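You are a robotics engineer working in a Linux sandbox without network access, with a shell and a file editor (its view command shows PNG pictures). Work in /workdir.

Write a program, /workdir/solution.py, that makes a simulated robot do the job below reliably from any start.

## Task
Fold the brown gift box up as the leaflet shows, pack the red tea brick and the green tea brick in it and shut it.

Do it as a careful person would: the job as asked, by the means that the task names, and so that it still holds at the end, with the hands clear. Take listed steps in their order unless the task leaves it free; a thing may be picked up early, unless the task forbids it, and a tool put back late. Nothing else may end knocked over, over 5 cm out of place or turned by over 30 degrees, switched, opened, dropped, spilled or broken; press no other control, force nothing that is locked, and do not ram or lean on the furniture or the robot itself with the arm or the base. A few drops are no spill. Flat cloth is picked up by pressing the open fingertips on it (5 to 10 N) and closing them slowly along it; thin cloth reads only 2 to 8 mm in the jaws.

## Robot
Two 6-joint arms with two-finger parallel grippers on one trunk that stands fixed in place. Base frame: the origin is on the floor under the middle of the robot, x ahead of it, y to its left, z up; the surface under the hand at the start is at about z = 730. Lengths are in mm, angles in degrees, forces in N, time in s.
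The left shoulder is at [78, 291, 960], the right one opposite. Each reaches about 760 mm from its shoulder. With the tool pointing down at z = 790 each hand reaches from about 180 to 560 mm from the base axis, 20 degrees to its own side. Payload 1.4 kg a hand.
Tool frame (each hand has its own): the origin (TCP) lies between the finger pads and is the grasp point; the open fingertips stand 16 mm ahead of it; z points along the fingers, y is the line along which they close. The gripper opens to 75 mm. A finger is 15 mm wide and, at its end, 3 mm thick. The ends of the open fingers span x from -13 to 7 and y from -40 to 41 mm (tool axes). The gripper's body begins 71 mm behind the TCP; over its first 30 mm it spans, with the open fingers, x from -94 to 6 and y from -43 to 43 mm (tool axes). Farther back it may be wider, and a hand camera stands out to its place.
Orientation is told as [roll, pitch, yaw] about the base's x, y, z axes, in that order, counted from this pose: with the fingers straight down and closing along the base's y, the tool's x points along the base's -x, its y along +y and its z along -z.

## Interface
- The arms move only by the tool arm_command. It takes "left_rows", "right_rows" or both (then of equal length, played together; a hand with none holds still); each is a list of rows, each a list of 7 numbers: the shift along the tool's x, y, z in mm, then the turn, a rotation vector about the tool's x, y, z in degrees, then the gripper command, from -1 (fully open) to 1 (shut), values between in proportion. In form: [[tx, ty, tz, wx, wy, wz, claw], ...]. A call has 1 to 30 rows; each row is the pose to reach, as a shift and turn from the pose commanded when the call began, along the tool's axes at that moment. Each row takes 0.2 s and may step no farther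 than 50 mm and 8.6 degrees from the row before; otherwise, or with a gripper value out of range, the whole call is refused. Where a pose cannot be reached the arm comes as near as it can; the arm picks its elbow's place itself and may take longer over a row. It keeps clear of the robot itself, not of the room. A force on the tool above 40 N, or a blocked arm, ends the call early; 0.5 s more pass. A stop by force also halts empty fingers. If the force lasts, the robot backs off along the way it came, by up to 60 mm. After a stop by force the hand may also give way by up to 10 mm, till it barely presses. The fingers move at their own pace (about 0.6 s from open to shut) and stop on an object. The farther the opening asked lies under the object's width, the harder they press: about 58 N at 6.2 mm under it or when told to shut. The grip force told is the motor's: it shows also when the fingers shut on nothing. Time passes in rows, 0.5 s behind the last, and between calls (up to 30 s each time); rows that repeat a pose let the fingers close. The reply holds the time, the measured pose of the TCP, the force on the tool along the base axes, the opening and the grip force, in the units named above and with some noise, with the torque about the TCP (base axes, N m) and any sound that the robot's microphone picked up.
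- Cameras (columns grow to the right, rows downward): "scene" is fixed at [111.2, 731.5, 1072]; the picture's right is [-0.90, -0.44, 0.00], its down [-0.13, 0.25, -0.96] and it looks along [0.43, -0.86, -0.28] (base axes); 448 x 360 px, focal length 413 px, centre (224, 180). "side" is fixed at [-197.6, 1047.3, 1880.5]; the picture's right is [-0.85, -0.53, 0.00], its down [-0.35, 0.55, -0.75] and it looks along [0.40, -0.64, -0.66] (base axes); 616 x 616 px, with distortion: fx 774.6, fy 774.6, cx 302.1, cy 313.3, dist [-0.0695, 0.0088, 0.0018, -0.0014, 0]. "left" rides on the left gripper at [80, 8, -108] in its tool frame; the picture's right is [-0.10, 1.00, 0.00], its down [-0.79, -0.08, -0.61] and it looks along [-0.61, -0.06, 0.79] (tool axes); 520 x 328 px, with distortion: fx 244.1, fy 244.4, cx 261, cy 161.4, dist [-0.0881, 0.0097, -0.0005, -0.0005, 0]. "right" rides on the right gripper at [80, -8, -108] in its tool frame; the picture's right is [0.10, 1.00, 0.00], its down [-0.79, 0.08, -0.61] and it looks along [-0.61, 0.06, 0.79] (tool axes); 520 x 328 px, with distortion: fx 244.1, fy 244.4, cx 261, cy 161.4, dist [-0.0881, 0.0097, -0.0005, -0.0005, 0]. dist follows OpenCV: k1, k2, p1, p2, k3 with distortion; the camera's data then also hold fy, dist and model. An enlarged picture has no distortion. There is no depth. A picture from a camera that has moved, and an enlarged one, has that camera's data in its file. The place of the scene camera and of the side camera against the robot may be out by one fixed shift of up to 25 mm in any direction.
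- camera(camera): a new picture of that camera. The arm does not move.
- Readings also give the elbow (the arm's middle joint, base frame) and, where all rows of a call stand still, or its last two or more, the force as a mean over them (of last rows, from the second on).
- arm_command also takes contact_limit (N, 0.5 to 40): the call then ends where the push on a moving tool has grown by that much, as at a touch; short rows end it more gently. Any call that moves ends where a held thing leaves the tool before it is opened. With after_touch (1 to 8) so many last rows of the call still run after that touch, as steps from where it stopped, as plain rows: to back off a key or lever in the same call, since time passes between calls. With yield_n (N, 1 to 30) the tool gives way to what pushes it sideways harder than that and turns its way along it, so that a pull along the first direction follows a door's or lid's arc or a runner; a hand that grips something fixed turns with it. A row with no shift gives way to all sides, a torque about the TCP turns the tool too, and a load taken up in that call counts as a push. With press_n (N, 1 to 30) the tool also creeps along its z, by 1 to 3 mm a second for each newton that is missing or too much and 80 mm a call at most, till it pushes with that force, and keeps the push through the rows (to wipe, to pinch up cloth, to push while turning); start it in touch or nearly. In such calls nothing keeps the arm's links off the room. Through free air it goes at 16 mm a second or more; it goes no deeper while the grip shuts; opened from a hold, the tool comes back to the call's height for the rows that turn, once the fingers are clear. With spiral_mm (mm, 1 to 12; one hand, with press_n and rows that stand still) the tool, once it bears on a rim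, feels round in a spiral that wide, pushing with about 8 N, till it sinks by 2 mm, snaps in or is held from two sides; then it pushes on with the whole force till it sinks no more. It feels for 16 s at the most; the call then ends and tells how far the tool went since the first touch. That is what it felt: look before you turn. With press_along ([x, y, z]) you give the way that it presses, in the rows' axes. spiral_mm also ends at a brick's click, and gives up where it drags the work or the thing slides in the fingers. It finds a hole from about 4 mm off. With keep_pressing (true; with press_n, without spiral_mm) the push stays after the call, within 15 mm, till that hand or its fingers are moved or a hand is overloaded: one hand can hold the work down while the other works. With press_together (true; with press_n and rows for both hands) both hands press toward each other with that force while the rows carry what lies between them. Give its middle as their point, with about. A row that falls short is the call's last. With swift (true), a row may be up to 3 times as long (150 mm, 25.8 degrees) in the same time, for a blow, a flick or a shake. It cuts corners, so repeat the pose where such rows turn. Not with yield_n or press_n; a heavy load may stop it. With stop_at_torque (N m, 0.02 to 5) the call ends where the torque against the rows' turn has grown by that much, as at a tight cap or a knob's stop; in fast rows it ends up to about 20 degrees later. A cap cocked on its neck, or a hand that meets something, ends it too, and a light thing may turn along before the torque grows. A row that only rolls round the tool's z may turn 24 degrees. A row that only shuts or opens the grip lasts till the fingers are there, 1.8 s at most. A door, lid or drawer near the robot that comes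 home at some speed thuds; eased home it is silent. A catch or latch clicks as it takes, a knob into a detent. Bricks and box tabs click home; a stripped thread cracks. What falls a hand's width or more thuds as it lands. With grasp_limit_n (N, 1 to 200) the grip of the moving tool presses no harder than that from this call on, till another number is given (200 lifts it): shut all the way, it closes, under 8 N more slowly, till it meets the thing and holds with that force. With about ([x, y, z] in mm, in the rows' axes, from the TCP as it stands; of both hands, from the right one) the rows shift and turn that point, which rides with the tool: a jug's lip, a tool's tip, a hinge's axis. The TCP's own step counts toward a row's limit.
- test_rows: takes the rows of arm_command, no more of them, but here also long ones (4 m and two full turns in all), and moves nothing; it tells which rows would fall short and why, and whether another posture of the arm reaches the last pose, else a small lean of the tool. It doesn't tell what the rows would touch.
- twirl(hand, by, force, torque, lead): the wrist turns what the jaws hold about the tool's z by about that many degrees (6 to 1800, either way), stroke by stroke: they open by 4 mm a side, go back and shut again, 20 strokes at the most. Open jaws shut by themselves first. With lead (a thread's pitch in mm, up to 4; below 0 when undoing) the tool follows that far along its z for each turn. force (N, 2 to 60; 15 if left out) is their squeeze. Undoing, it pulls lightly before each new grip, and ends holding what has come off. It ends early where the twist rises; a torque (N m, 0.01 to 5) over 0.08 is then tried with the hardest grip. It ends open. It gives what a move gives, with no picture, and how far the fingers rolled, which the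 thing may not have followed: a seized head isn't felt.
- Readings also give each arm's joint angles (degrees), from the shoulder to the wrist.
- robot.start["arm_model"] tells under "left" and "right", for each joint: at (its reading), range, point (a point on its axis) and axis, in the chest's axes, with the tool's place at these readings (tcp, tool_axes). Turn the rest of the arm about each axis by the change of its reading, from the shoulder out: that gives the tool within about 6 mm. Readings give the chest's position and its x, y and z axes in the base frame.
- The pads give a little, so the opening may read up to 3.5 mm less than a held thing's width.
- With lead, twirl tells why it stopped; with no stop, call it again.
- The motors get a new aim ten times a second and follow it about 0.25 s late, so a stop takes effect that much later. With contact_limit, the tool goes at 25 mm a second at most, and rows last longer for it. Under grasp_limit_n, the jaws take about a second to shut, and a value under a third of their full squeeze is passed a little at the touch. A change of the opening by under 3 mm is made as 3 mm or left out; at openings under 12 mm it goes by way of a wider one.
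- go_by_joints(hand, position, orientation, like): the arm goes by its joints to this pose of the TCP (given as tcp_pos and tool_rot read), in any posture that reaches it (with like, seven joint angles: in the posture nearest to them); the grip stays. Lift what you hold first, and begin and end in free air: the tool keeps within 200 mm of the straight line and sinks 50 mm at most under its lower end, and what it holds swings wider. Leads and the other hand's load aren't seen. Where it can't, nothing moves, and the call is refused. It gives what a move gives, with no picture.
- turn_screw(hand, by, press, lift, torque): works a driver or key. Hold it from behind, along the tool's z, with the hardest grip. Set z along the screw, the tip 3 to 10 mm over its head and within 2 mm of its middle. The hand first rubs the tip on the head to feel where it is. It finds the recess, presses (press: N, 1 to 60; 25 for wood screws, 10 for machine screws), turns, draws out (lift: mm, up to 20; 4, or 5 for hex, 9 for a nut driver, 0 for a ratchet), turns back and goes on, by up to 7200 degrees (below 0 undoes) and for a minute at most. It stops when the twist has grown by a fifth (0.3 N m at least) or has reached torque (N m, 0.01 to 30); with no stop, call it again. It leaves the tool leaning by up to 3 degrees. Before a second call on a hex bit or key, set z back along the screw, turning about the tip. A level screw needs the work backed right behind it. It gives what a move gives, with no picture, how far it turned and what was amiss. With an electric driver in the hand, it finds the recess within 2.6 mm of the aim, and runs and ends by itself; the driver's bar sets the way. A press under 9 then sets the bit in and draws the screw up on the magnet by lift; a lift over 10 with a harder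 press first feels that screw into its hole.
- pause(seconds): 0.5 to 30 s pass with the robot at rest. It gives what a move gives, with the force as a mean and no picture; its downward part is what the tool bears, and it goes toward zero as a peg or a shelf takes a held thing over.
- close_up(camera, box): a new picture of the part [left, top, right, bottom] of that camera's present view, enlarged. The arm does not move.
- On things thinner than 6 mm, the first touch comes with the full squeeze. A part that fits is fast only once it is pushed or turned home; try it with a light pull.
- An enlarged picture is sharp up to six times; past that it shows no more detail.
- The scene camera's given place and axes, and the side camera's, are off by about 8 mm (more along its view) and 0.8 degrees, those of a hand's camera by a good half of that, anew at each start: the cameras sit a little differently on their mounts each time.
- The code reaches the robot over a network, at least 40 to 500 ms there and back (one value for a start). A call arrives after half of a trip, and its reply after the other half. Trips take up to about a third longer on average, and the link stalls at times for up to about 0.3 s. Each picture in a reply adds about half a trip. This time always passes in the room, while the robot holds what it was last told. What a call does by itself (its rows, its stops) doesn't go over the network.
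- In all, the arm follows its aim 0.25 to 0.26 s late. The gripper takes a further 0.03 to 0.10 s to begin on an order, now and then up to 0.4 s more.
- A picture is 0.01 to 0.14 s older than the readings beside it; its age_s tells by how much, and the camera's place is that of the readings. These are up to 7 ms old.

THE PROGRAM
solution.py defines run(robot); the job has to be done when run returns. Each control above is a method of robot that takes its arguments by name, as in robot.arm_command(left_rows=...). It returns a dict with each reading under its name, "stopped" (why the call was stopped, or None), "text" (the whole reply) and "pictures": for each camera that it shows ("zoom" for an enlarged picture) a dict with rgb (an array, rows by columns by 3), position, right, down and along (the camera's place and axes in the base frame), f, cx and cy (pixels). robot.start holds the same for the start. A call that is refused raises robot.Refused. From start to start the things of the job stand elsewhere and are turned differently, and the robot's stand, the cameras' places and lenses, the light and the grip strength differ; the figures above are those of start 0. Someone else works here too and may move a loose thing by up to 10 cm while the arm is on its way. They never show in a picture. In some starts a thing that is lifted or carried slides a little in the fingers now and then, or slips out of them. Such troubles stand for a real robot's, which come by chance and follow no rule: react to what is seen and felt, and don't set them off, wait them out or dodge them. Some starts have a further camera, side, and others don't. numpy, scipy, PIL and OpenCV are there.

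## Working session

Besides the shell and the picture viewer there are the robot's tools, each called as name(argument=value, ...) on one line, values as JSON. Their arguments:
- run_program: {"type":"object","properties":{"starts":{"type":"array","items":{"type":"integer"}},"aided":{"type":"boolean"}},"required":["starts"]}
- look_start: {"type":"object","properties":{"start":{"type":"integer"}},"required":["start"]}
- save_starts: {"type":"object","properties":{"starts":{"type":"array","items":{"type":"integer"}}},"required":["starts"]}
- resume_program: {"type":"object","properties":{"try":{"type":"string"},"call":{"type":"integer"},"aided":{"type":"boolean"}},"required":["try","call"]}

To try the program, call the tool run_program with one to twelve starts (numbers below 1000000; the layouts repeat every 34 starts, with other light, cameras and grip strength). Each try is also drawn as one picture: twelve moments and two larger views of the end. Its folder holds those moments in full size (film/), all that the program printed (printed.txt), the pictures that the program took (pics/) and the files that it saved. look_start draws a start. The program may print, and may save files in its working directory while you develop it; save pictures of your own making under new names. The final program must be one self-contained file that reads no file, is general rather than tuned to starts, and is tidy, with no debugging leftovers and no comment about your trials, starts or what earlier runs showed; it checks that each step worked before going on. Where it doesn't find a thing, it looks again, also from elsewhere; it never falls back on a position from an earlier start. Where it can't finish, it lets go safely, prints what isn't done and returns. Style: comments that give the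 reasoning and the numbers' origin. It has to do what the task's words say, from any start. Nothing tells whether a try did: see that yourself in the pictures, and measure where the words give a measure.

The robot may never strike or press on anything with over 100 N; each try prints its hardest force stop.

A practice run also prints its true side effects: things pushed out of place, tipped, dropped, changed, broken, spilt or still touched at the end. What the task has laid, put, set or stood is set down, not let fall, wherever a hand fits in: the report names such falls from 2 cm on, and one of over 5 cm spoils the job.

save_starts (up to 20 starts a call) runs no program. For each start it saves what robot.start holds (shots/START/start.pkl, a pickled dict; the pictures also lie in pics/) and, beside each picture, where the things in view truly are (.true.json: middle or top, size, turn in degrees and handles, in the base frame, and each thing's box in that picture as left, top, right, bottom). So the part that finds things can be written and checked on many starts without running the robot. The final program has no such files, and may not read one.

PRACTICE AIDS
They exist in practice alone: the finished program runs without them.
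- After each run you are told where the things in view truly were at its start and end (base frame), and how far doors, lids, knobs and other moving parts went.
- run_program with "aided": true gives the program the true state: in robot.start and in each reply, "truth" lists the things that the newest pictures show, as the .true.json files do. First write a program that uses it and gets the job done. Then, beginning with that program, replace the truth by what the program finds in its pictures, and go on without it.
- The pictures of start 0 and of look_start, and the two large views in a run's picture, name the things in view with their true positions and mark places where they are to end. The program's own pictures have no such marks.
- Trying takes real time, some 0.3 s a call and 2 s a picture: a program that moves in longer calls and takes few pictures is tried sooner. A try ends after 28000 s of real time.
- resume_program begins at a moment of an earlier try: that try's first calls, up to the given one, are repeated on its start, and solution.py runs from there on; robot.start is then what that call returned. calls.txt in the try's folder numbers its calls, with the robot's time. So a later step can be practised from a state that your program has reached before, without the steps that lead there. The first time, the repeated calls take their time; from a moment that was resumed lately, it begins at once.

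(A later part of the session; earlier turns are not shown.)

View /tmp/m.png

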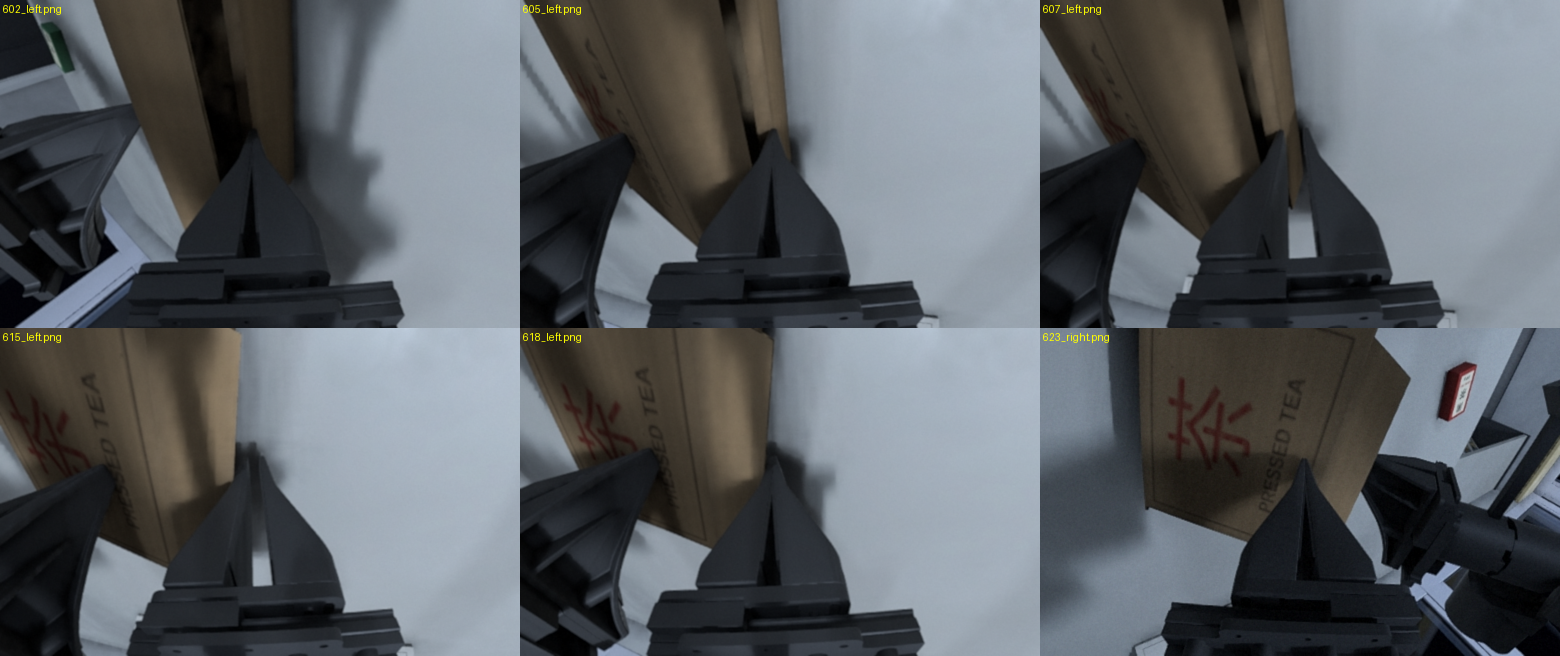

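```bash
cd /workdir; wc -l src/*.py dev/*.py; ls runs | tail -5
```

```text
   133 src/a_geom.py
   107 src/b_arm.py
   367 src/c_see.py
   211 src/d_rig.py
    99 src/e_plan.py
   649 src/f_work.py
   158 src/g_pack.py
    60 src/h_job.py
    80 dev/dbg.py
    21 dev/e1.py
    17 dev/e10.py
    20 dev/e2.py
    20 dev/e3.py
    19 dev/e4.py
    20 dev/e5.py
    38 dev/e6.py
    64 dev/e7.py
    16 dev/e8.py
    23 dev/e9.py
    71 dev/f1.py
    31 dev/kin.py
    87 dev/lib0.py
   108 dev/lib1.py
    30 dev/model.py
    15 dev/mont.py
    18 dev/off.py
     8 dev/reach.py
     5 dev/sub.py
    28 dev/tips.py
    76 dev/vis0.py
    11 dev/x1.py
    22 dev/x2.py
    11 dev/x3.py
     9 dev/x4.py
  2652 total
036_start0
037_start0
038_start0
039_start0
040_start0
```

```bash
cd /workdir; cat src/a_geom.py src/b_arm.py
```

```text
import itertools
import re

import cv2
import numpy as np
from scipy.ndimage import map_coordinates
from scipy.optimize import least_squares
from scipy.spatial import cKDTree
from scipy.spatial.transform import Rotation

inv = np.linalg.inv
X, Y, Z = np.eye(3)


def vec(*a):
    return np.array(a, float)


def cos(deg):
    return np.cos(np.radians(deg))


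def sin(deg):
    return np.sin(np.radians(deg))


def wrap(deg):
    return (deg + 180) % 360 - 180


def unit(v):
    return v / np.maximum(np.linalg.norm(v, axis=-1, keepdims=True), 1e-9)


def rot(axis, deg):
    x, y, z = axis
    K = np.array([[0, -z, y], [z, 0, -x], [-y, x, 0]])
    return np.eye(3) + sin(deg) * K + (1 - cos(deg)) * K @ K


def pose(R=np.eye(3), p=(0, 0, 0)):
    M = np.eye(4)
    M[:3, :3], M[:3, 3] = R, p
    return M


def planar(x, y, heading, z=0.0):
    return pose(rot(Z, heading), (x, y, z))


def heading(M):
    return np.degrees(np.arctan2(M[1, 0], M[0, 0]))


def carry(M, P):
    """Points P, given in the frame M, in M's parent frame."""
    return np.asarray(P) @ M[:3, :3].T + M[:3, 3]


def about(point, R):
    return pose(R, point - R @ point)


def shifted(M, d):
    return pose(p=d) @ M


def from_rotvec(w):
    return Rotation.from_rotvec(w).as_matrix()


def rotvec(R):
    return Rotation.from_matrix(R).as_rotvec()


def between(A, B, t):
    """The pose a share t of the straight way from A to B."""
    turn = rotvec(A[:3, :3].T @ B[:3, :3])
    return pose(A[:3, :3] @ from_rotvec(turn * t), A[:3, 3] + (B[:3, 3] - A[:3, 3]) * t)


# ---------------------------------------------------------------- the box
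# Box frame: origin on the table under the middle of the base, x toward the lid, z up.
# Outlines and creases are the blank's own measures in mm, as it lies flat.
CARD = 2.8


def _mirrored(half):
    return half + [(x, -y) for x, y in half[::-1]]


def _panels():
    """name: (parent, point on the crease, crease axis, outline)"""
    out = {
        'base': (None, None, None, _mirrored([(-66.6, 81.5), (66.7, 81.5)])),
        'front wall': ('base', (-66.6, 0), Y, _mirrored([(-105.6, 82.4), (-66.6, 82.2)])),
        'wall top': ('front wall', (-105.6, 0), Y, _mirrored([(-112.3, 79.3), (-105.6, 79.3)])),
        'inner wall': ('wall top', (-112.3, 0), Y, _mirrored(
            [(-149.7, 27.5), (-152.7, 29.5), (-152.7, 61), (-149.7, 63), (-149.7, 76.5), (-112.3, 78.9)])),
        'back wall': ('base', (66.7, 0), -Y, _mirrored([(66.7, 82.5), (105.7, 82.5)])),
        'lid': ('back wall', (105.7, 0), -Y, _mirrored([(105.7, 77.5), (228.3, 77.5)])),
        'lid flap': ('lid', (228.3, 0), -Y, _mirrored([(228.3, 72), (259, 61)])),
    }
    for side, s in (('left', 1), ('right', -1)):
        for name, parent, point, axis, outline in (
            (' side', 'base', (0, 81.5 * s), X * s, [(-63.5, 81.5), (-63.5, 120.8), (63.5, 120.8), (63.5, 81.5)]),
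            (' front ear', side + ' side', (-63.2, 0), Y,
             [(-63.2, 84.5), (-113.3, 84.5), (-113.3, 109.5), (-94, 119), (-63.2, 119)]),
            (' back ear', side + ' side', (63.2, 0), -Y,
             [(63.2, 119), (89, 119), (109.5, 109.5), (109.5, 84.5), (63.2, 84.5)]),
            (' lid wing', 'lid', (0, 77 * s), X * s,
             [(112, 77), (114, 86), (118, 91.5), (131, 101), (146, 108.3), (210, 108.3), (221.5, 77)]),
        ):
            out[side + name] = (parent, point, axis, [(x, y * s) for x, y in outline][::s])
    return out


PANELS = _panels()
HINGES = [name for name in PANELS if name != 'base']


def panel_frames(angles):
    """For each panel the motion that takes it from the flat blank to its folded place."""
    frames = {'base': np.eye(4)}
    for name in HINGES:
        parent, point, axis, _ = PANELS[name]
        frames[name] = frames[parent] @ about(vec(*point, CARD / 2), rot(axis, angles.get(name, 0)))
    return frames


def box_corners(angles):
    frames = panel_frames(angles)
    return np.vstack([carry(frames[n], [(x, y, CARD / 2) for x, y in PANELS[n][3]]) for n in PANELS])
# ---------------------------------------------------------------- the arms
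# Link lengths and joint ranges are those of robot.start["arm_model"]: a yaw joint, three
# parallel pitch joints, and two wrist joints that meet in one point.
HANDS = ('left', 'right')
SIGN = {'left': 1, 'right': -1}
OTHER = {'left': 'right', 'right': 'left'}
UPPER, FORE, LINK, ELBOW_BEND = 264.0, 252.2, 73.7, 13.8
WRIST = vec(-44, 0, -166.6)
JOINT_LOW = vec(-148, -88, -999, -88, 2, -118)
JOINT_HIGH = vec(173, 118, 175, 88, 178, 118)
STIFFNESS = vec(250, 400, 200, 25, 25, 8.5)  # N m / rad: motor torque over each joint's lag
DOWN = np.diag([-1.0, 1.0, -1.0])  # tool axes with the fingers straight down
TIP = 16.0  # the fingertips lie this far ahead of the TCP


def shoulder(hand):
    return vec(60, 300 * SIGN[hand], 960)


def tool_at(point, R, side=0.0):
    """The tool pose with axes R whose fingertip, `side` mm along the tool's y, is at point."""
    return pose(R, np.asarray(point, float) - R @ vec(0, side, TIP))


def solve_arm(hand, M):
    """Joint angles, slack (degrees to the nearest limit) and link points for a stack of tool poses."""
    R = M[..., :3, :3]
    wrist = M[..., :3, 3] + R @ WRIST
    d = wrist - shoulder(hand)
    out = unit(d * vec(1, 1, 0))
    across = np.cross(Z, out)
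    pitch = np.arctan2((R[..., 2] * out).sum(-1), R[..., 2, 2]) % (2 * np.pi)
    link = np.sin(pitch)[..., None] * out + np.cos(pitch)[..., None] * Z
    normal = np.cross(across, link)
    top, root = wrist - LINK * link, shoulder(hand) + 20 * out
    r, u = ((top - root) * out).sum(-1), (top - root)[..., 2]
    span = np.hypot(r, u)
    bend = np.arccos(np.clip((span ** 2 - UPPER ** 2 - FORE ** 2) / (2 * UPPER * FORE), -1, 1))
    lift = np.arctan2(r, u) - np.arctan2(FORE * np.sin(bend), UPPER + FORE * np.cos(bend))
    q = np.degrees(np.stack([
        -SIGN[hand] * np.arctan2(d[..., 1], d[..., 0]), lift, bend, pitch - lift - bend,
        np.arcsin(np.clip((R[..., 2] * across).sum(-1), -1, 1)),
        np.arctan2((R[..., 1] * normal).sum(-1), (R[..., 0] * normal).sum(-1))], -1))
    q = q + vec(0, 0, ELBOW_BEND, -ELBOW_BEND, 90, 0)
    slack = np.minimum(np.minimum(q - JOINT_LOW, JOINT_HIGH - q).min(-1), (UPPER + FORE - span) / 2)
    elbow = root + UPPER * (np.sin(lift)[..., None] * out + np.cos(lift)[..., None] * Z)
    return q, slack, np.stack([root, elbow, top, wrist, wrist - 55 * normal], -2)


def forward(hand, q):
    """Tool pose, joint axes and joint points for joint angles as solve_arm gives them."""
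    out = vec(cos(q[0]), -SIGN[hand] * sin(q[0]), 0)
    across = np.cross(Z, out)

    def way(deg):
        return sin(deg) * out + cos(deg) * Z

    root = shoulder(hand) + 20 * out
    elbow = root + UPPER * way(q[1])
    top = elbow + FORE * way(q[1] + q[2] - ELBOW_BEND)
    link = way(q[1] + q[2] + q[3])
    wrist = top + LINK * link
    normal = np.cross(across, link)
    z = sin(q[4]) * link - cos(q[4]) * across
    x = cos(q[5]) * normal - sin(q[5]) * np.cross(z, normal)
    R = np.c_[x, np.cross(z, x), z]
    return (pose(R, wrist - R @ WRIST), np.array([-SIGN[hand] * Z, across, across, across, -normal, -z]),
            np.array([shoulder(hand), root, elbow, top, wrist, wrist]))


def loaded(hand, M, force):
    """What to command so that the soft arm rests at M while its fingertips push with force."""
    if not np.any(force):
        return M
    q = solve_arm(hand, M)[0]
    rest, axes, points = forward(hand, q)
    torque = (axes * np.cross((carry(M, TIP * Z) - points) / 1000, force)).sum(1)
    return forward(hand, q + np.degrees(torque / STIFFNESS))[0] @ inv(rest) @ M


# The gripper as balls in the tool frame: x, y (for each side), z, radius, rides on a finger.
_GRIPPER = np.array([(x, s * y, z, r, s * rides) for s in (1, -1) for x, y, z, r, rides in (
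    (-4, 2, -8, 11, 1), (-10, 5, -34, 16, 1), (-36, 5, -32, 14, 1), (-10, 9, -58, 16, 1), (-80, 9, -62, 16, 1),
    (-16, 20, -74, 23, 0), (-46, 20, -74, 23, 0), (-76, 20, -74, 23, 0))] + [
    (-45, 0, -115, 34, 0), (-45, 0, -150, 34, 0), (-45, 0, -180, 34, 0),
    (85, 0, -123, 25, 0), (45, 0, -120, 12, 0), (15, 0, -120, 12, 0)], float)
# The links as balls: weights of (shoulder, elbow, forearm's end, wrist, wrist motor), radius.
_LINKS = np.array([(0, 0, 0, 0, 1, 38), (0, 0, .5, .5, 0, 38), (0, 0, 1, 0, 0, 42), (0, .25, .75, 0, 0, 40),
                   (0, .5, .5, 0, 0, 40), (0, .75, .25, 0, 0, 40), (0, 1, 0, 0, 0, 50)], float)
RADII = np.r_[_GRIPPER[:, 3], _LINKS[:, 5]]


def arm_balls(hand, M, width):
    """Slack and ball centres (base frame) for a stack of tool poses."""
    _, slack, points = solve_arm(hand, M)
    local = _GRIPPER[:, :3] + width / 2 * _GRIPPER[:, 4:] * Y
    gripper = local @ np.swapaxes(M[..., :3, :3], -1, -2) + M[..., None, :3, 3]
    return slack, np.concatenate([gripper, _LINKS[:, :5] @ points], -2)


def gap_between(a, b):
    """Least gap between each arm posture of the stack a and all postures of the stack b."""
    b, rb = b.reshape(-1, 3), np.tile(RADII, b.size // (3 * len(RADII)))
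    d = np.sqrt(np.maximum((a * a).sum(-1)[..., None] + (b * b).sum(-1) - 2 * a @ b.T, 0))
    return (d - RADII[:, None] - rb).min((-1, -2))
```

```bash
cd /workdir; cat src/c_see.py
```

```text
# ---------------------------------------------------------------- pictures
TABLE = 730.0
BRICK = vec(85, 48, 22)
# Corners of one finger (y counted outward from its pad) and of the gripper's body, tool frame.
FINGER = np.array([(6.5, 0, 16), (6.5, 3, 16), (-6, 0, 16), (-6, 3, 16), (6.5, 7, -11), (6.5, 27, -55),
                   (6.5, 27, -72), (6.5, 0, -72), (-45, 0, -33), (-80, 0, -60), (-40, 27, -72)], float)
BODY = np.array([(x, y, z) for x in (6, -98) for y in (-43, 43) for z in (-62, -80)], float)


def blur(image, sigma):
    return cv2.GaussianBlur(image.astype('f4'), (0, 0), sigma)


def sample(image, uv):
    return map_coordinates(image, np.moveaxis(uv[..., ::-1], -1, 0), order=1, mode='nearest')


def grown(mask, px):
    return cv2.dilate(mask.astype('u1'), cv2.getStructuringElement(cv2.MORPH_ELLIPSE, (2 * px + 1,) * 2)) > 0


class Picture:
    """An undistorted picture; `place` is the camera's pose, `pivot` the point its error turns about."""

    def __init__(self, data, viewer):
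        self.viewer, rgb = viewer, data['rgb']
        self.f, self.centre = data['f'], vec(data['cx'], data['cy']) - 0.5
        if data.get('dist') is not None:
            K = np.array([[self.f, 0, self.centre[0]], [0, data.get('fy', self.f), self.centre[1]], [0, 0, 1]])
            self.f *= 0.93  # a little wider, to keep what the barrel distortion draws in
            flat = np.array([[self.f, 0, self.centre[0]], [0, self.f, self.centre[1]], [0, 0, 1]])
            maps = cv2.initUndistortRectifyMap(K, vec(*data['dist']), None, flat, rgb.shape[1::-1], cv2.CV_32FC1)
            self.hidden = cv2.remap(np.ones(rgb.shape[:2], 'u1'), *maps, cv2.INTER_NEAREST) == 0
            rgb = cv2.remap(rgb, *maps, cv2.INTER_CUBIC, borderMode=cv2.BORDER_REPLICATE)
        else:
            self.hidden = np.zeros(rgb.shape[:2], bool)
        self.rgb = rgb
        axes = Rotation.from_matrix(np.c_[data['right'], data['down'], data['along']]).as_matrix()
        self.place = pose(axes, data['position'])
        self.pivot = self.place[:3, 3]
        # Ratios of the colour channels do not change in a shadow.
        logs = np.log(blur(rgb, 0.8) + 6)
        self.light = logs.mean(2)
        self.warm, self.ruddy = logs[..., 0] - logs[..., 2], logs[..., 0] - logs[..., 1]

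    def project(self, camera, P):
        local = carry(inv(camera), P)
        return self.centre + self.f * local[..., :2] / np.maximum(local[..., 2:], 1e-3), local[..., 2]

    def rays(self, camera, uv):
        return np.concatenate([(uv - self.centre) / self.f, np.ones(uv.shape[:-1] + (1,))], -1) @ camera[:3, :3].T

    def on_level(self, camera, uv, z):
        rays = self.rays(camera, uv)
        return camera[:3, 3] + rays * (z - camera[2, 3]) / np.minimum(rays[..., 2:], -1e-3)

    def grid(self, step):
        rows, columns = self.hidden.shape
        return np.stack(np.meshgrid(np.arange(2, columns - 2, step), np.arange(2, rows - 2, step)), -1).reshape(-1, 2)

    def shows(self, uv, depth):
        rows, columns = self.hidden.shape
        inside = (uv > 2).all(-1) & (uv < (columns - 3, rows - 3)).all(-1) & (depth > 20)
        cell = np.clip(uv, 0, (columns - 1, rows - 1)).round().astype(int)
        return inside & ~self.hidden[cell[..., 1], cell[..., 0]]

    def hide_fingers(self, tool, width):
        mask = np.zeros(self.hidden.shape, 'u1')
        for part in [(FINGER + Y * width / 2) * vec(1, s, 1) for s in (1, -1)] + [BODY]:
            uv = self.project(self.place, carry(tool, part))[0]
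            cv2.fillConvexPoly(mask, cv2.convexHull(np.clip(uv, -3e4, 3e4).astype('i4')), 1)
        self.hidden |= grown(mask, int(self.f / 50))

    def hide_balls(self, camera, centres):
        mask = np.zeros(self.hidden.shape, 'u1')
        ring = np.array([(cos(a), sin(a)) for a in range(0, 360, 30)])
        for centre, radius in zip(centres, RADII):
            sight = unit(centre - camera[:3, 3])
            first = unit(np.cross(sight, camera[:3, 1]))
            uv, depth = self.project(camera, centre + (radius + 4) * ring @ [first, np.cross(sight, first)])
            if depth.min() > 10:
                cv2.fillConvexPoly(mask, cv2.convexHull(np.clip(uv, -3e4, 3e4).astype('i4')), 1)
        self.hidden |= mask > 0

    def table_tint(self):
        """The grey table's colour ratios, which tell this camera's colour cast."""
        uv = self.grid(3)
        spot = self.on_level(self.place, uv, TABLE)
        uv = uv[(abs(spot[:, 0] - 470) < 170) & (abs(spot[:, 1]) < 500) & self.shows(uv, np.full(len(uv), 99))]
        warm, ruddy = self.warm[uv[:, 1], uv[:, 0]], self.ruddy[uv[:, 1], uv[:, 0]]
        grey = abs(warm - np.percentile(warm, 20)) < 0.15
        return np.median(warm[grey]), np.median(ruddy[grey])

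    def sort_colours(self, tint):
        """Against the table, card is 0.5 warmer, the red brick 1 ruddier and the green one 0.6 less so."""
        warm, ruddy = self.warm - tint[0], self.ruddy - tint[1]
        self.bricks = {}
        for name, mask in (('red', ruddy > 0.5), ('green', (ruddy < -0.25) & (ruddy < warm - 0.1))):
            mask = cv2.morphologyEx((mask & (self.light > 2.7)).astype('u1'), cv2.MORPH_OPEN, np.ones((2, 2)))
            count, labels = cv2.connectedComponents(grown(mask, 3).astype('u1'))
            blobs = [np.argwhere((labels == i) & (mask > 0))[:, ::-1].astype('i4') for i in range(1, count)]
            self.bricks[name] = [cv2.convexHull(b)[:, 0] for b in sorted(blobs, key=len)[::-1][:4] if len(b) > 20]
        self.unseen = self.hidden.astype('u1')
        for hull in self.bricks['red'] + self.bricks['green']:
            cv2.fillConvexPoly(self.unseen, hull, 1)
        self.unseen = grown(self.unseen, 3)
        self.card = blur(np.clip((warm - 0.25) / 0.25, -1, 1), 0.7)  # 1 on card, -1 off it

    def outline(self):
        """Points on the card's outline, to a part of a pixel, and their outward normals."""
        on = self.card > 0
        uv = np.argwhere(on & grown(~on, 1) & ~self.unseen)[:, ::-1].astype(float)
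        smooth = blur(self.card, 1.2)
        normal = -unit(np.stack([sample(g, uv) for g in np.gradient(smooth)[::-1]], -1))
        inner, outer = sample(self.card, uv), sample(self.card, uv + 1.5 * normal)
        uv = uv + normal * np.clip(1.5 * inner / np.maximum(inner - outer, 1e-3), 0, 1.5)[:, None]
        clear = sample(smooth, uv - 3 * normal) - sample(smooth, uv + 3 * normal) > 1
        return uv[clear], normal[clear]


def fit_fingertips(picture, tool, width):
    """Where the tool truly is in its camera's frame, from the open fingertips' edges; and a score."""
    corners = np.array([(6.5, 7, -11), (6.5, 2.7, 14.6), (6.2, 1.9, 15.8), (6.2, 0, 15.6), (-6, 0, 15.6),
                        (-20, 0, 0.6)]) + Y * width / 2
    edges = [(a + (b - a) * (i + 0.5) / n, unit(b - a))
             for a, b, n in zip(corners, corners[1:], (14, 2, 6, 6, 8)) for i in range(n)]
    slopes = np.gradient(blur(picture.light + picture.warm, 0.6))[::-1]
    told, eye = inv(picture.place) @ tool, np.eye(4)
    fingers, seen, scores = [], [], []
    for mirror in (vec(1, 1, 1), vec(1, -1, 1)):
        P, along = np.moveaxis(np.array(edges) * mirror, 1, 0)
        uv, ahead, inside = (picture.project(eye, carry(told, p))[0]
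                             for p in (P, P + along, vec(0, width / 2 + 0.3, 3) * mirror))
        normal = unit((ahead - uv)[:, ::-1] * (1, -1))
        normal *= np.sign(((uv - inside) * normal).sum(1))[:, None]
        best = np.zeros(2)
        for reach, step in ((picture.f * 0.09, 1.5), (2, 0.1)):
            shifts = np.stack(np.meshgrid(*[np.arange(-reach, reach, step)] * 2), -1).reshape(-1, 2) + best
            rise = sum(sample(slope, uv + shifts[:, None]) * normal[:, i] for i, slope in enumerate(slopes))
            score = (np.sign(rise) * np.sqrt(abs(rise))).mean(1)
            best = shifts[score.argmax()]
        fingers.append(P)
        seen.append(uv.mean(0) + best)
        scores.append(score.max())
    middle = carry(told, np.mean(fingers, (0, 1)))

    def moved(x):
        return shifted(about(middle, rot(Z, x[3])) @ told, x[:3])

    fit = least_squares(lambda x: (picture.project(eye, carry(moved(x), fingers))[0].mean(1) - seen).ravel(),
                        np.zeros(4))
    return moved(fit.x), min(scores)


def fit_brick(picture, camera, hull, floor):
    """Pose of a brick that lies flat at height `floor` and whose outline is `hull`; and the misfit in mm."""
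    ways = np.array([(cos(a), sin(a)) for a in range(0, 360, 10)])
    reach = hull @ ways.T
    # Where something hides the brick, the hull only tells how far it reaches at the least.
    whole = picture.shows(hull[reach.argmax(0)] + 4 * ways, np.full(len(ways), 99))
    corners = np.array(list(itertools.product((-0.48, 0.48), (-0.47, 0.47), (0.05, 0.95)))) * BRICK  # rounded
    guess = picture.on_level(camera, (hull.min(0) + hull.max(0)) / 2, floor + BRICK[2] / 2)
    scale = picture.project(camera, guess)[1] / picture.f

    def misfit(x):
        uv = picture.project(camera, carry(planar(*x, floor), corners))[0]
        over = ((uv @ ways.T).max(0) - reach.max(0)) * scale
        return np.where(whole, over, np.minimum(over, 0.05 * over))

    fit = min((least_squares(misfit, (*guess[:2], turn), loss='soft_l1', max_nfev=25) for turn in (0, 60, 120)),
              key=lambda f: f.cost)
    return planar(*fit.x, floor), np.sqrt(np.mean(fit.fun ** 2)) + 6 * max(0, 0.75 - whole.mean())


# ---------------------------------------------------------------- following the box
def _blank_samples():
    """A map of the blank's panels in half-millimetre cells, and points along each panel's rim."""
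    cells = np.full((520, 880), -1, 'i1')
    rims = []
    for index, (_, _, _, outline) in enumerate(PANELS.values()):
        corners = np.array(outline, float)
        cv2.fillPoly(cells, [((corners + (170, 130)) * 2).round().astype('i4')], index)
        after = np.roll(corners, -1, 0)
        sense = np.sign((corners[:, 0] * after[:, 1] - corners[:, 1] * after[:, 0]).sum())
        for a, b in zip(corners, after):
            count, along = int(np.linalg.norm(b - a) / 4), unit(b - a)
            rims += [(*(a + (b - a) * (i + 0.5) / count), 0, *(sense * along[::-1] * (1, -1)), 0, index)
                     for i in range(count if count > 1 else 0)]
    rims = np.array(rims)
    return cells, rims[:, :3], rims[:, 3:6], rims[:, 6].astype(int)


CELLS, RIM, RIM_OUT, RIM_PANEL = _blank_samples()
NAMES = list(PANELS)


def carried_by(hinge, name):
    return name is not None and (name == hinge or carried_by(hinge, PANELS[name][0]))


CARRIES = np.array([[carried_by(hinge, name) for hinge in HINGES] for name in NAMES])


def cast(frames, origin, rays):
    """For each ray, the multiple of its length at which it first meets one of the panels."""
    nearest = np.full(len(rays), np.inf)
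    for name, frame in frames.items():
        start, way = carry(inv(frame), origin), rays @ frame[:3, :3]
        for face in (0, CARD):
            t = (face - start[2]) / np.where(abs(way[:, 2]) < 1e-9, 1e-9, way[:, 2])
            cell = np.clip((start[:2] + t[:, None] * way[:, :2] + (170, 130)) * 2 + 0.5, 0, (879, 519)).astype(int)
            hit = (CELLS[cell[:, 1], cell[:, 0]] == NAMES.index(name)) & (t > 0)
            nearest = np.where(hit, np.minimum(nearest, t), nearest)
    return nearest


class Tracker:
    """A Kalman filter over the box's place, its creases' angles and the pose error of each viewer.

    A hand truly lies millimetres and degrees from its reading, so a picture tells only where the
    box is against that hand. The filter shares each surprise out between box and hand.
    """
    BOX = slice(0, 3)
    VIEWER = {'left': slice(3, 9), 'right': slice(9, 15), 'scene': slice(15, 21)}
    CREASE = {name: 21 + i for i, name in enumerate(HINGES)}

    def __init__(self):
        self.x = np.zeros(21 + len(HINGES))
        spread = [50, 50, 20] + ([8] * 3 + [3] * 3) * 2 + [15] * 3 + [1] * 3 + [0.3] * len(HINGES)
        self.P = np.diag(np.square(spread))

    def box(self):
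        return planar(*self.x[self.BOX], TABLE)

    def angles(self):
        return {name: self.x[i] for name, i in self.CREASE.items()}

    def angle(self, name):
        return self.x[self.CREASE[name]]

    def frames(self, **changed):
        return {name: self.box() @ M for name, M in panel_frames({**self.angles(), **changed}).items()}

    def error(self, viewer):
        e = self.x[self.VIEWER[viewer]]
        return from_rotvec(np.radians(e[3:])), e[:3]

    def camera(self, picture):
        R, d = self.error(picture.viewer)
        return shifted(about(picture.pivot, R) @ picture.place, d)

    def loosen(self, part, mm, deg):
        index = np.arange(len(self.x))[part]
        self.P[index, index] += np.square([mm, mm, deg] if part == self.BOX else [mm] * 3 + [deg] * 3)

    def expect(self, name, angle, spread):
        i = self.CREASE[name]
        self.P[i], self.P[:, i] = 0, 0
        self.x[i], self.P[i, i] = angle, spread ** 2

    def rim(self):
        """Points along each panel's rim in the base frame, with the ways out of the panel and off its inner face."""
        own = np.array(list(self.frames().values()))[RIM_PANEL]
        return (np.einsum('nij,nj->ni', own[:, :3, :3], RIM) + own[:, :3, 3],
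                np.einsum('nij,nj->ni', own[:, :3, :3], RIM_OUT), own[:, :3, 2])

    def _edges(self, picture):
        """The model's rim points that should show against the background, with their Jacobian."""
        camera, frames = self.camera(picture), self.frames()
        eye, (P, out, up) = camera[:3, 3], self.rim()
        from_above, from_outside = ((eye - P) * up).sum(1) > 0, ((eye - P) * out).sum(1) > 0
        P = P + CARD * up * (from_above != from_outside)[:, None]  # the cut's edge that makes the outline
        across = unit(np.cross(P - eye, np.cross(up, out)))
        across *= np.sign((across * (out + up * np.where(from_above != from_outside, 1, -1)[:, None])).sum(1))[:, None]
        uv, depth = picture.project(camera, P)
        keep = picture.shows(uv, depth)
        for px in (2, 6):
            keep[keep] = np.isinf(cast(frames, eye, (P + across * (depth * px / picture.f)[:, None] - eye)[keep]))
        P, uv, depth, across = P[keep], uv[keep], depth[keep], across[keep]
        normal = unit((across @ camera[:3, :3])[:, :2])
        pull = np.c_[normal, -((uv - picture.centre) * normal).sum(1) / picture.f] @ camera[:3, :3].T
        pull *= (picture.f / depth)[:, None]  # pixels along the normal for each mm that the point moves

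        def turning(point):
            return np.radians(np.cross(P - point, pull))

        J = np.zeros((len(P), len(self.x)))
        J[:, self.BOX] = np.c_[pull[:, :2], turning(self.box()[:3, 3])[:, 2]]
        J[:, self.VIEWER[picture.viewer]] = -np.c_[pull, turning(picture.pivot)]
        for i, name in enumerate(HINGES):
            parent, point, axis, _ = PANELS[name]
            swing = turning(carry(frames[parent], (*point, CARD / 2))) @ frames[parent][:3, :3] @ axis
            J[:, self.CREASE[name]] = swing * CARRIES[RIM_PANEL[keep], i]
        return uv, normal, J

    def fit(self, picture):
        """Draws the model's outline onto the picture's. Returns the share of it that was met."""
        seen, seen_normal = picture.outline()
        if len(seen) < 30:
            return 0.0
        tree = cKDTree(np.c_[seen, 25 * seen_normal])
        prior, known = self.x.copy(), inv(self.P)
        for share in 0.7 ** np.arange(11):
            uv, normal, J = self._edges(picture)
            if len(uv) < 10:
                self.x = prior
                return 0.0
            near = tree.query(np.c_[uv, 25 * normal])[1]
            miss = ((seen[near] - uv) * normal).sum(1)
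            allowed = 1.2 + share * np.sqrt((J @ self.P * J).sum(1))
            weight = (1 + ((seen[near] - uv) ** 2).sum(1) / (1.5 * allowed) ** 2) ** -2
            weight *= (seen_normal[near] * normal).sum(1) > 0.8
            # Neighbouring points err alike, so each counts as if it were 2 pixels uncertain.
            gained = J.T * weight / (2 + 0.3 * (allowed - 1.2)) ** 2
            total = known + gained @ J
            self.x = self.x + np.linalg.solve(total, gained @ miss - known @ (self.x - prior))
        self.P = inv(total)
        return float((weight > 0.25).mean())

    def scan(self, picture, name, choices):
        """How many pixels disagree with the model for each choice of one crease's angle."""
        camera, uv = self.camera(picture), picture.grid(3)
        uv = uv[~picture.unseen[uv[:, 1], uv[:, 0]]]
        rays, card = picture.rays(camera, uv), picture.card[uv[:, 1], uv[:, 0]]
        moving = [n for n in NAMES if carried_by(name, n)]
        free = np.isinf(cast({n: M for n, M in self.frames().items() if n not in moving}, camera[:3, 3], rays))
        costs = []
        for choice in choices:
            frames = self.frames(**{name: choice})
            costs.append(-card[free][np.isfinite(cast({n: frames[n] for n in moving}, camera[:3, 3], rays[free]))].sum())
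        return np.array(costs) - min(costs)

    def search(self, pictures, headings):
        """Box poses (x, y, heading), best first, at which the model covers most card seen from above."""
        cell, half = 6.0, 46
        xs, ys = np.arange(120, 820, cell), np.arange(-500, 500, cell)
        floor = np.stack(np.meshgrid(xs, ys, [TABLE + CARD], indexing='ij'), -1)[:, :, 0]
        patch = np.stack(np.meshgrid(*[np.arange(-half, half + 1) * cell] * 2, [CARD], indexing='ij'), -1).reshape(-1, 3)
        views = []
        for picture in pictures:
            camera = self.camera(picture)
            uv, depth = picture.project(camera, floor)
            views.append((camera[:3, 3], sample(picture.card * ~picture.unseen, uv) * picture.shows(uv, depth)))
        here, found = vec(*self.x[:2], TABLE), []
        for turn in headings:
            frames = {n: planar(*here[:2], turn, TABLE) @ M for n, M in panel_frames(self.angles()).items()}
            score = 0
            for eye, view in views:
                shadow = np.isfinite(cast(frames, eye, here + patch - eye)).reshape(2 * half + 1, -1)
                score = score + cv2.filter2D(view.astype('f4'), -1, shadow.astype('f4'), borderType=cv2.BORDER_CONSTANT)
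            i, j = np.unravel_index(score.argmax(), score.shape)
            found.append((-score[i, j], xs[i], ys[j], turn))
        return [vec(*f[1:]) for f in sorted(found)]

    def find(self, pictures, headings):
        """Finds the box anew. Its two ends look alike, so the best few unlike headings are all fitted."""
        before, tried = (self.x.copy(), self.P.copy()), []
        for guess in self.search(pictures, headings):
            if len(tried) < 3 and all(abs(wrap(guess[2] - other[1][2])) > 15 for other in tried):
                self.x, self.P = before[0].copy(), before[1].copy()
                self.x[self.BOX], self.P[self.BOX], self.P[:, self.BOX] = guess, 0, 0
                self.loosen(self.BOX, 15, 5)
                tried.append((np.mean([self.fit(picture) for picture in pictures]), self.x, self.P))
        met, self.x, self.P = max(tried, key=lambda t: t[0])
        return met
```

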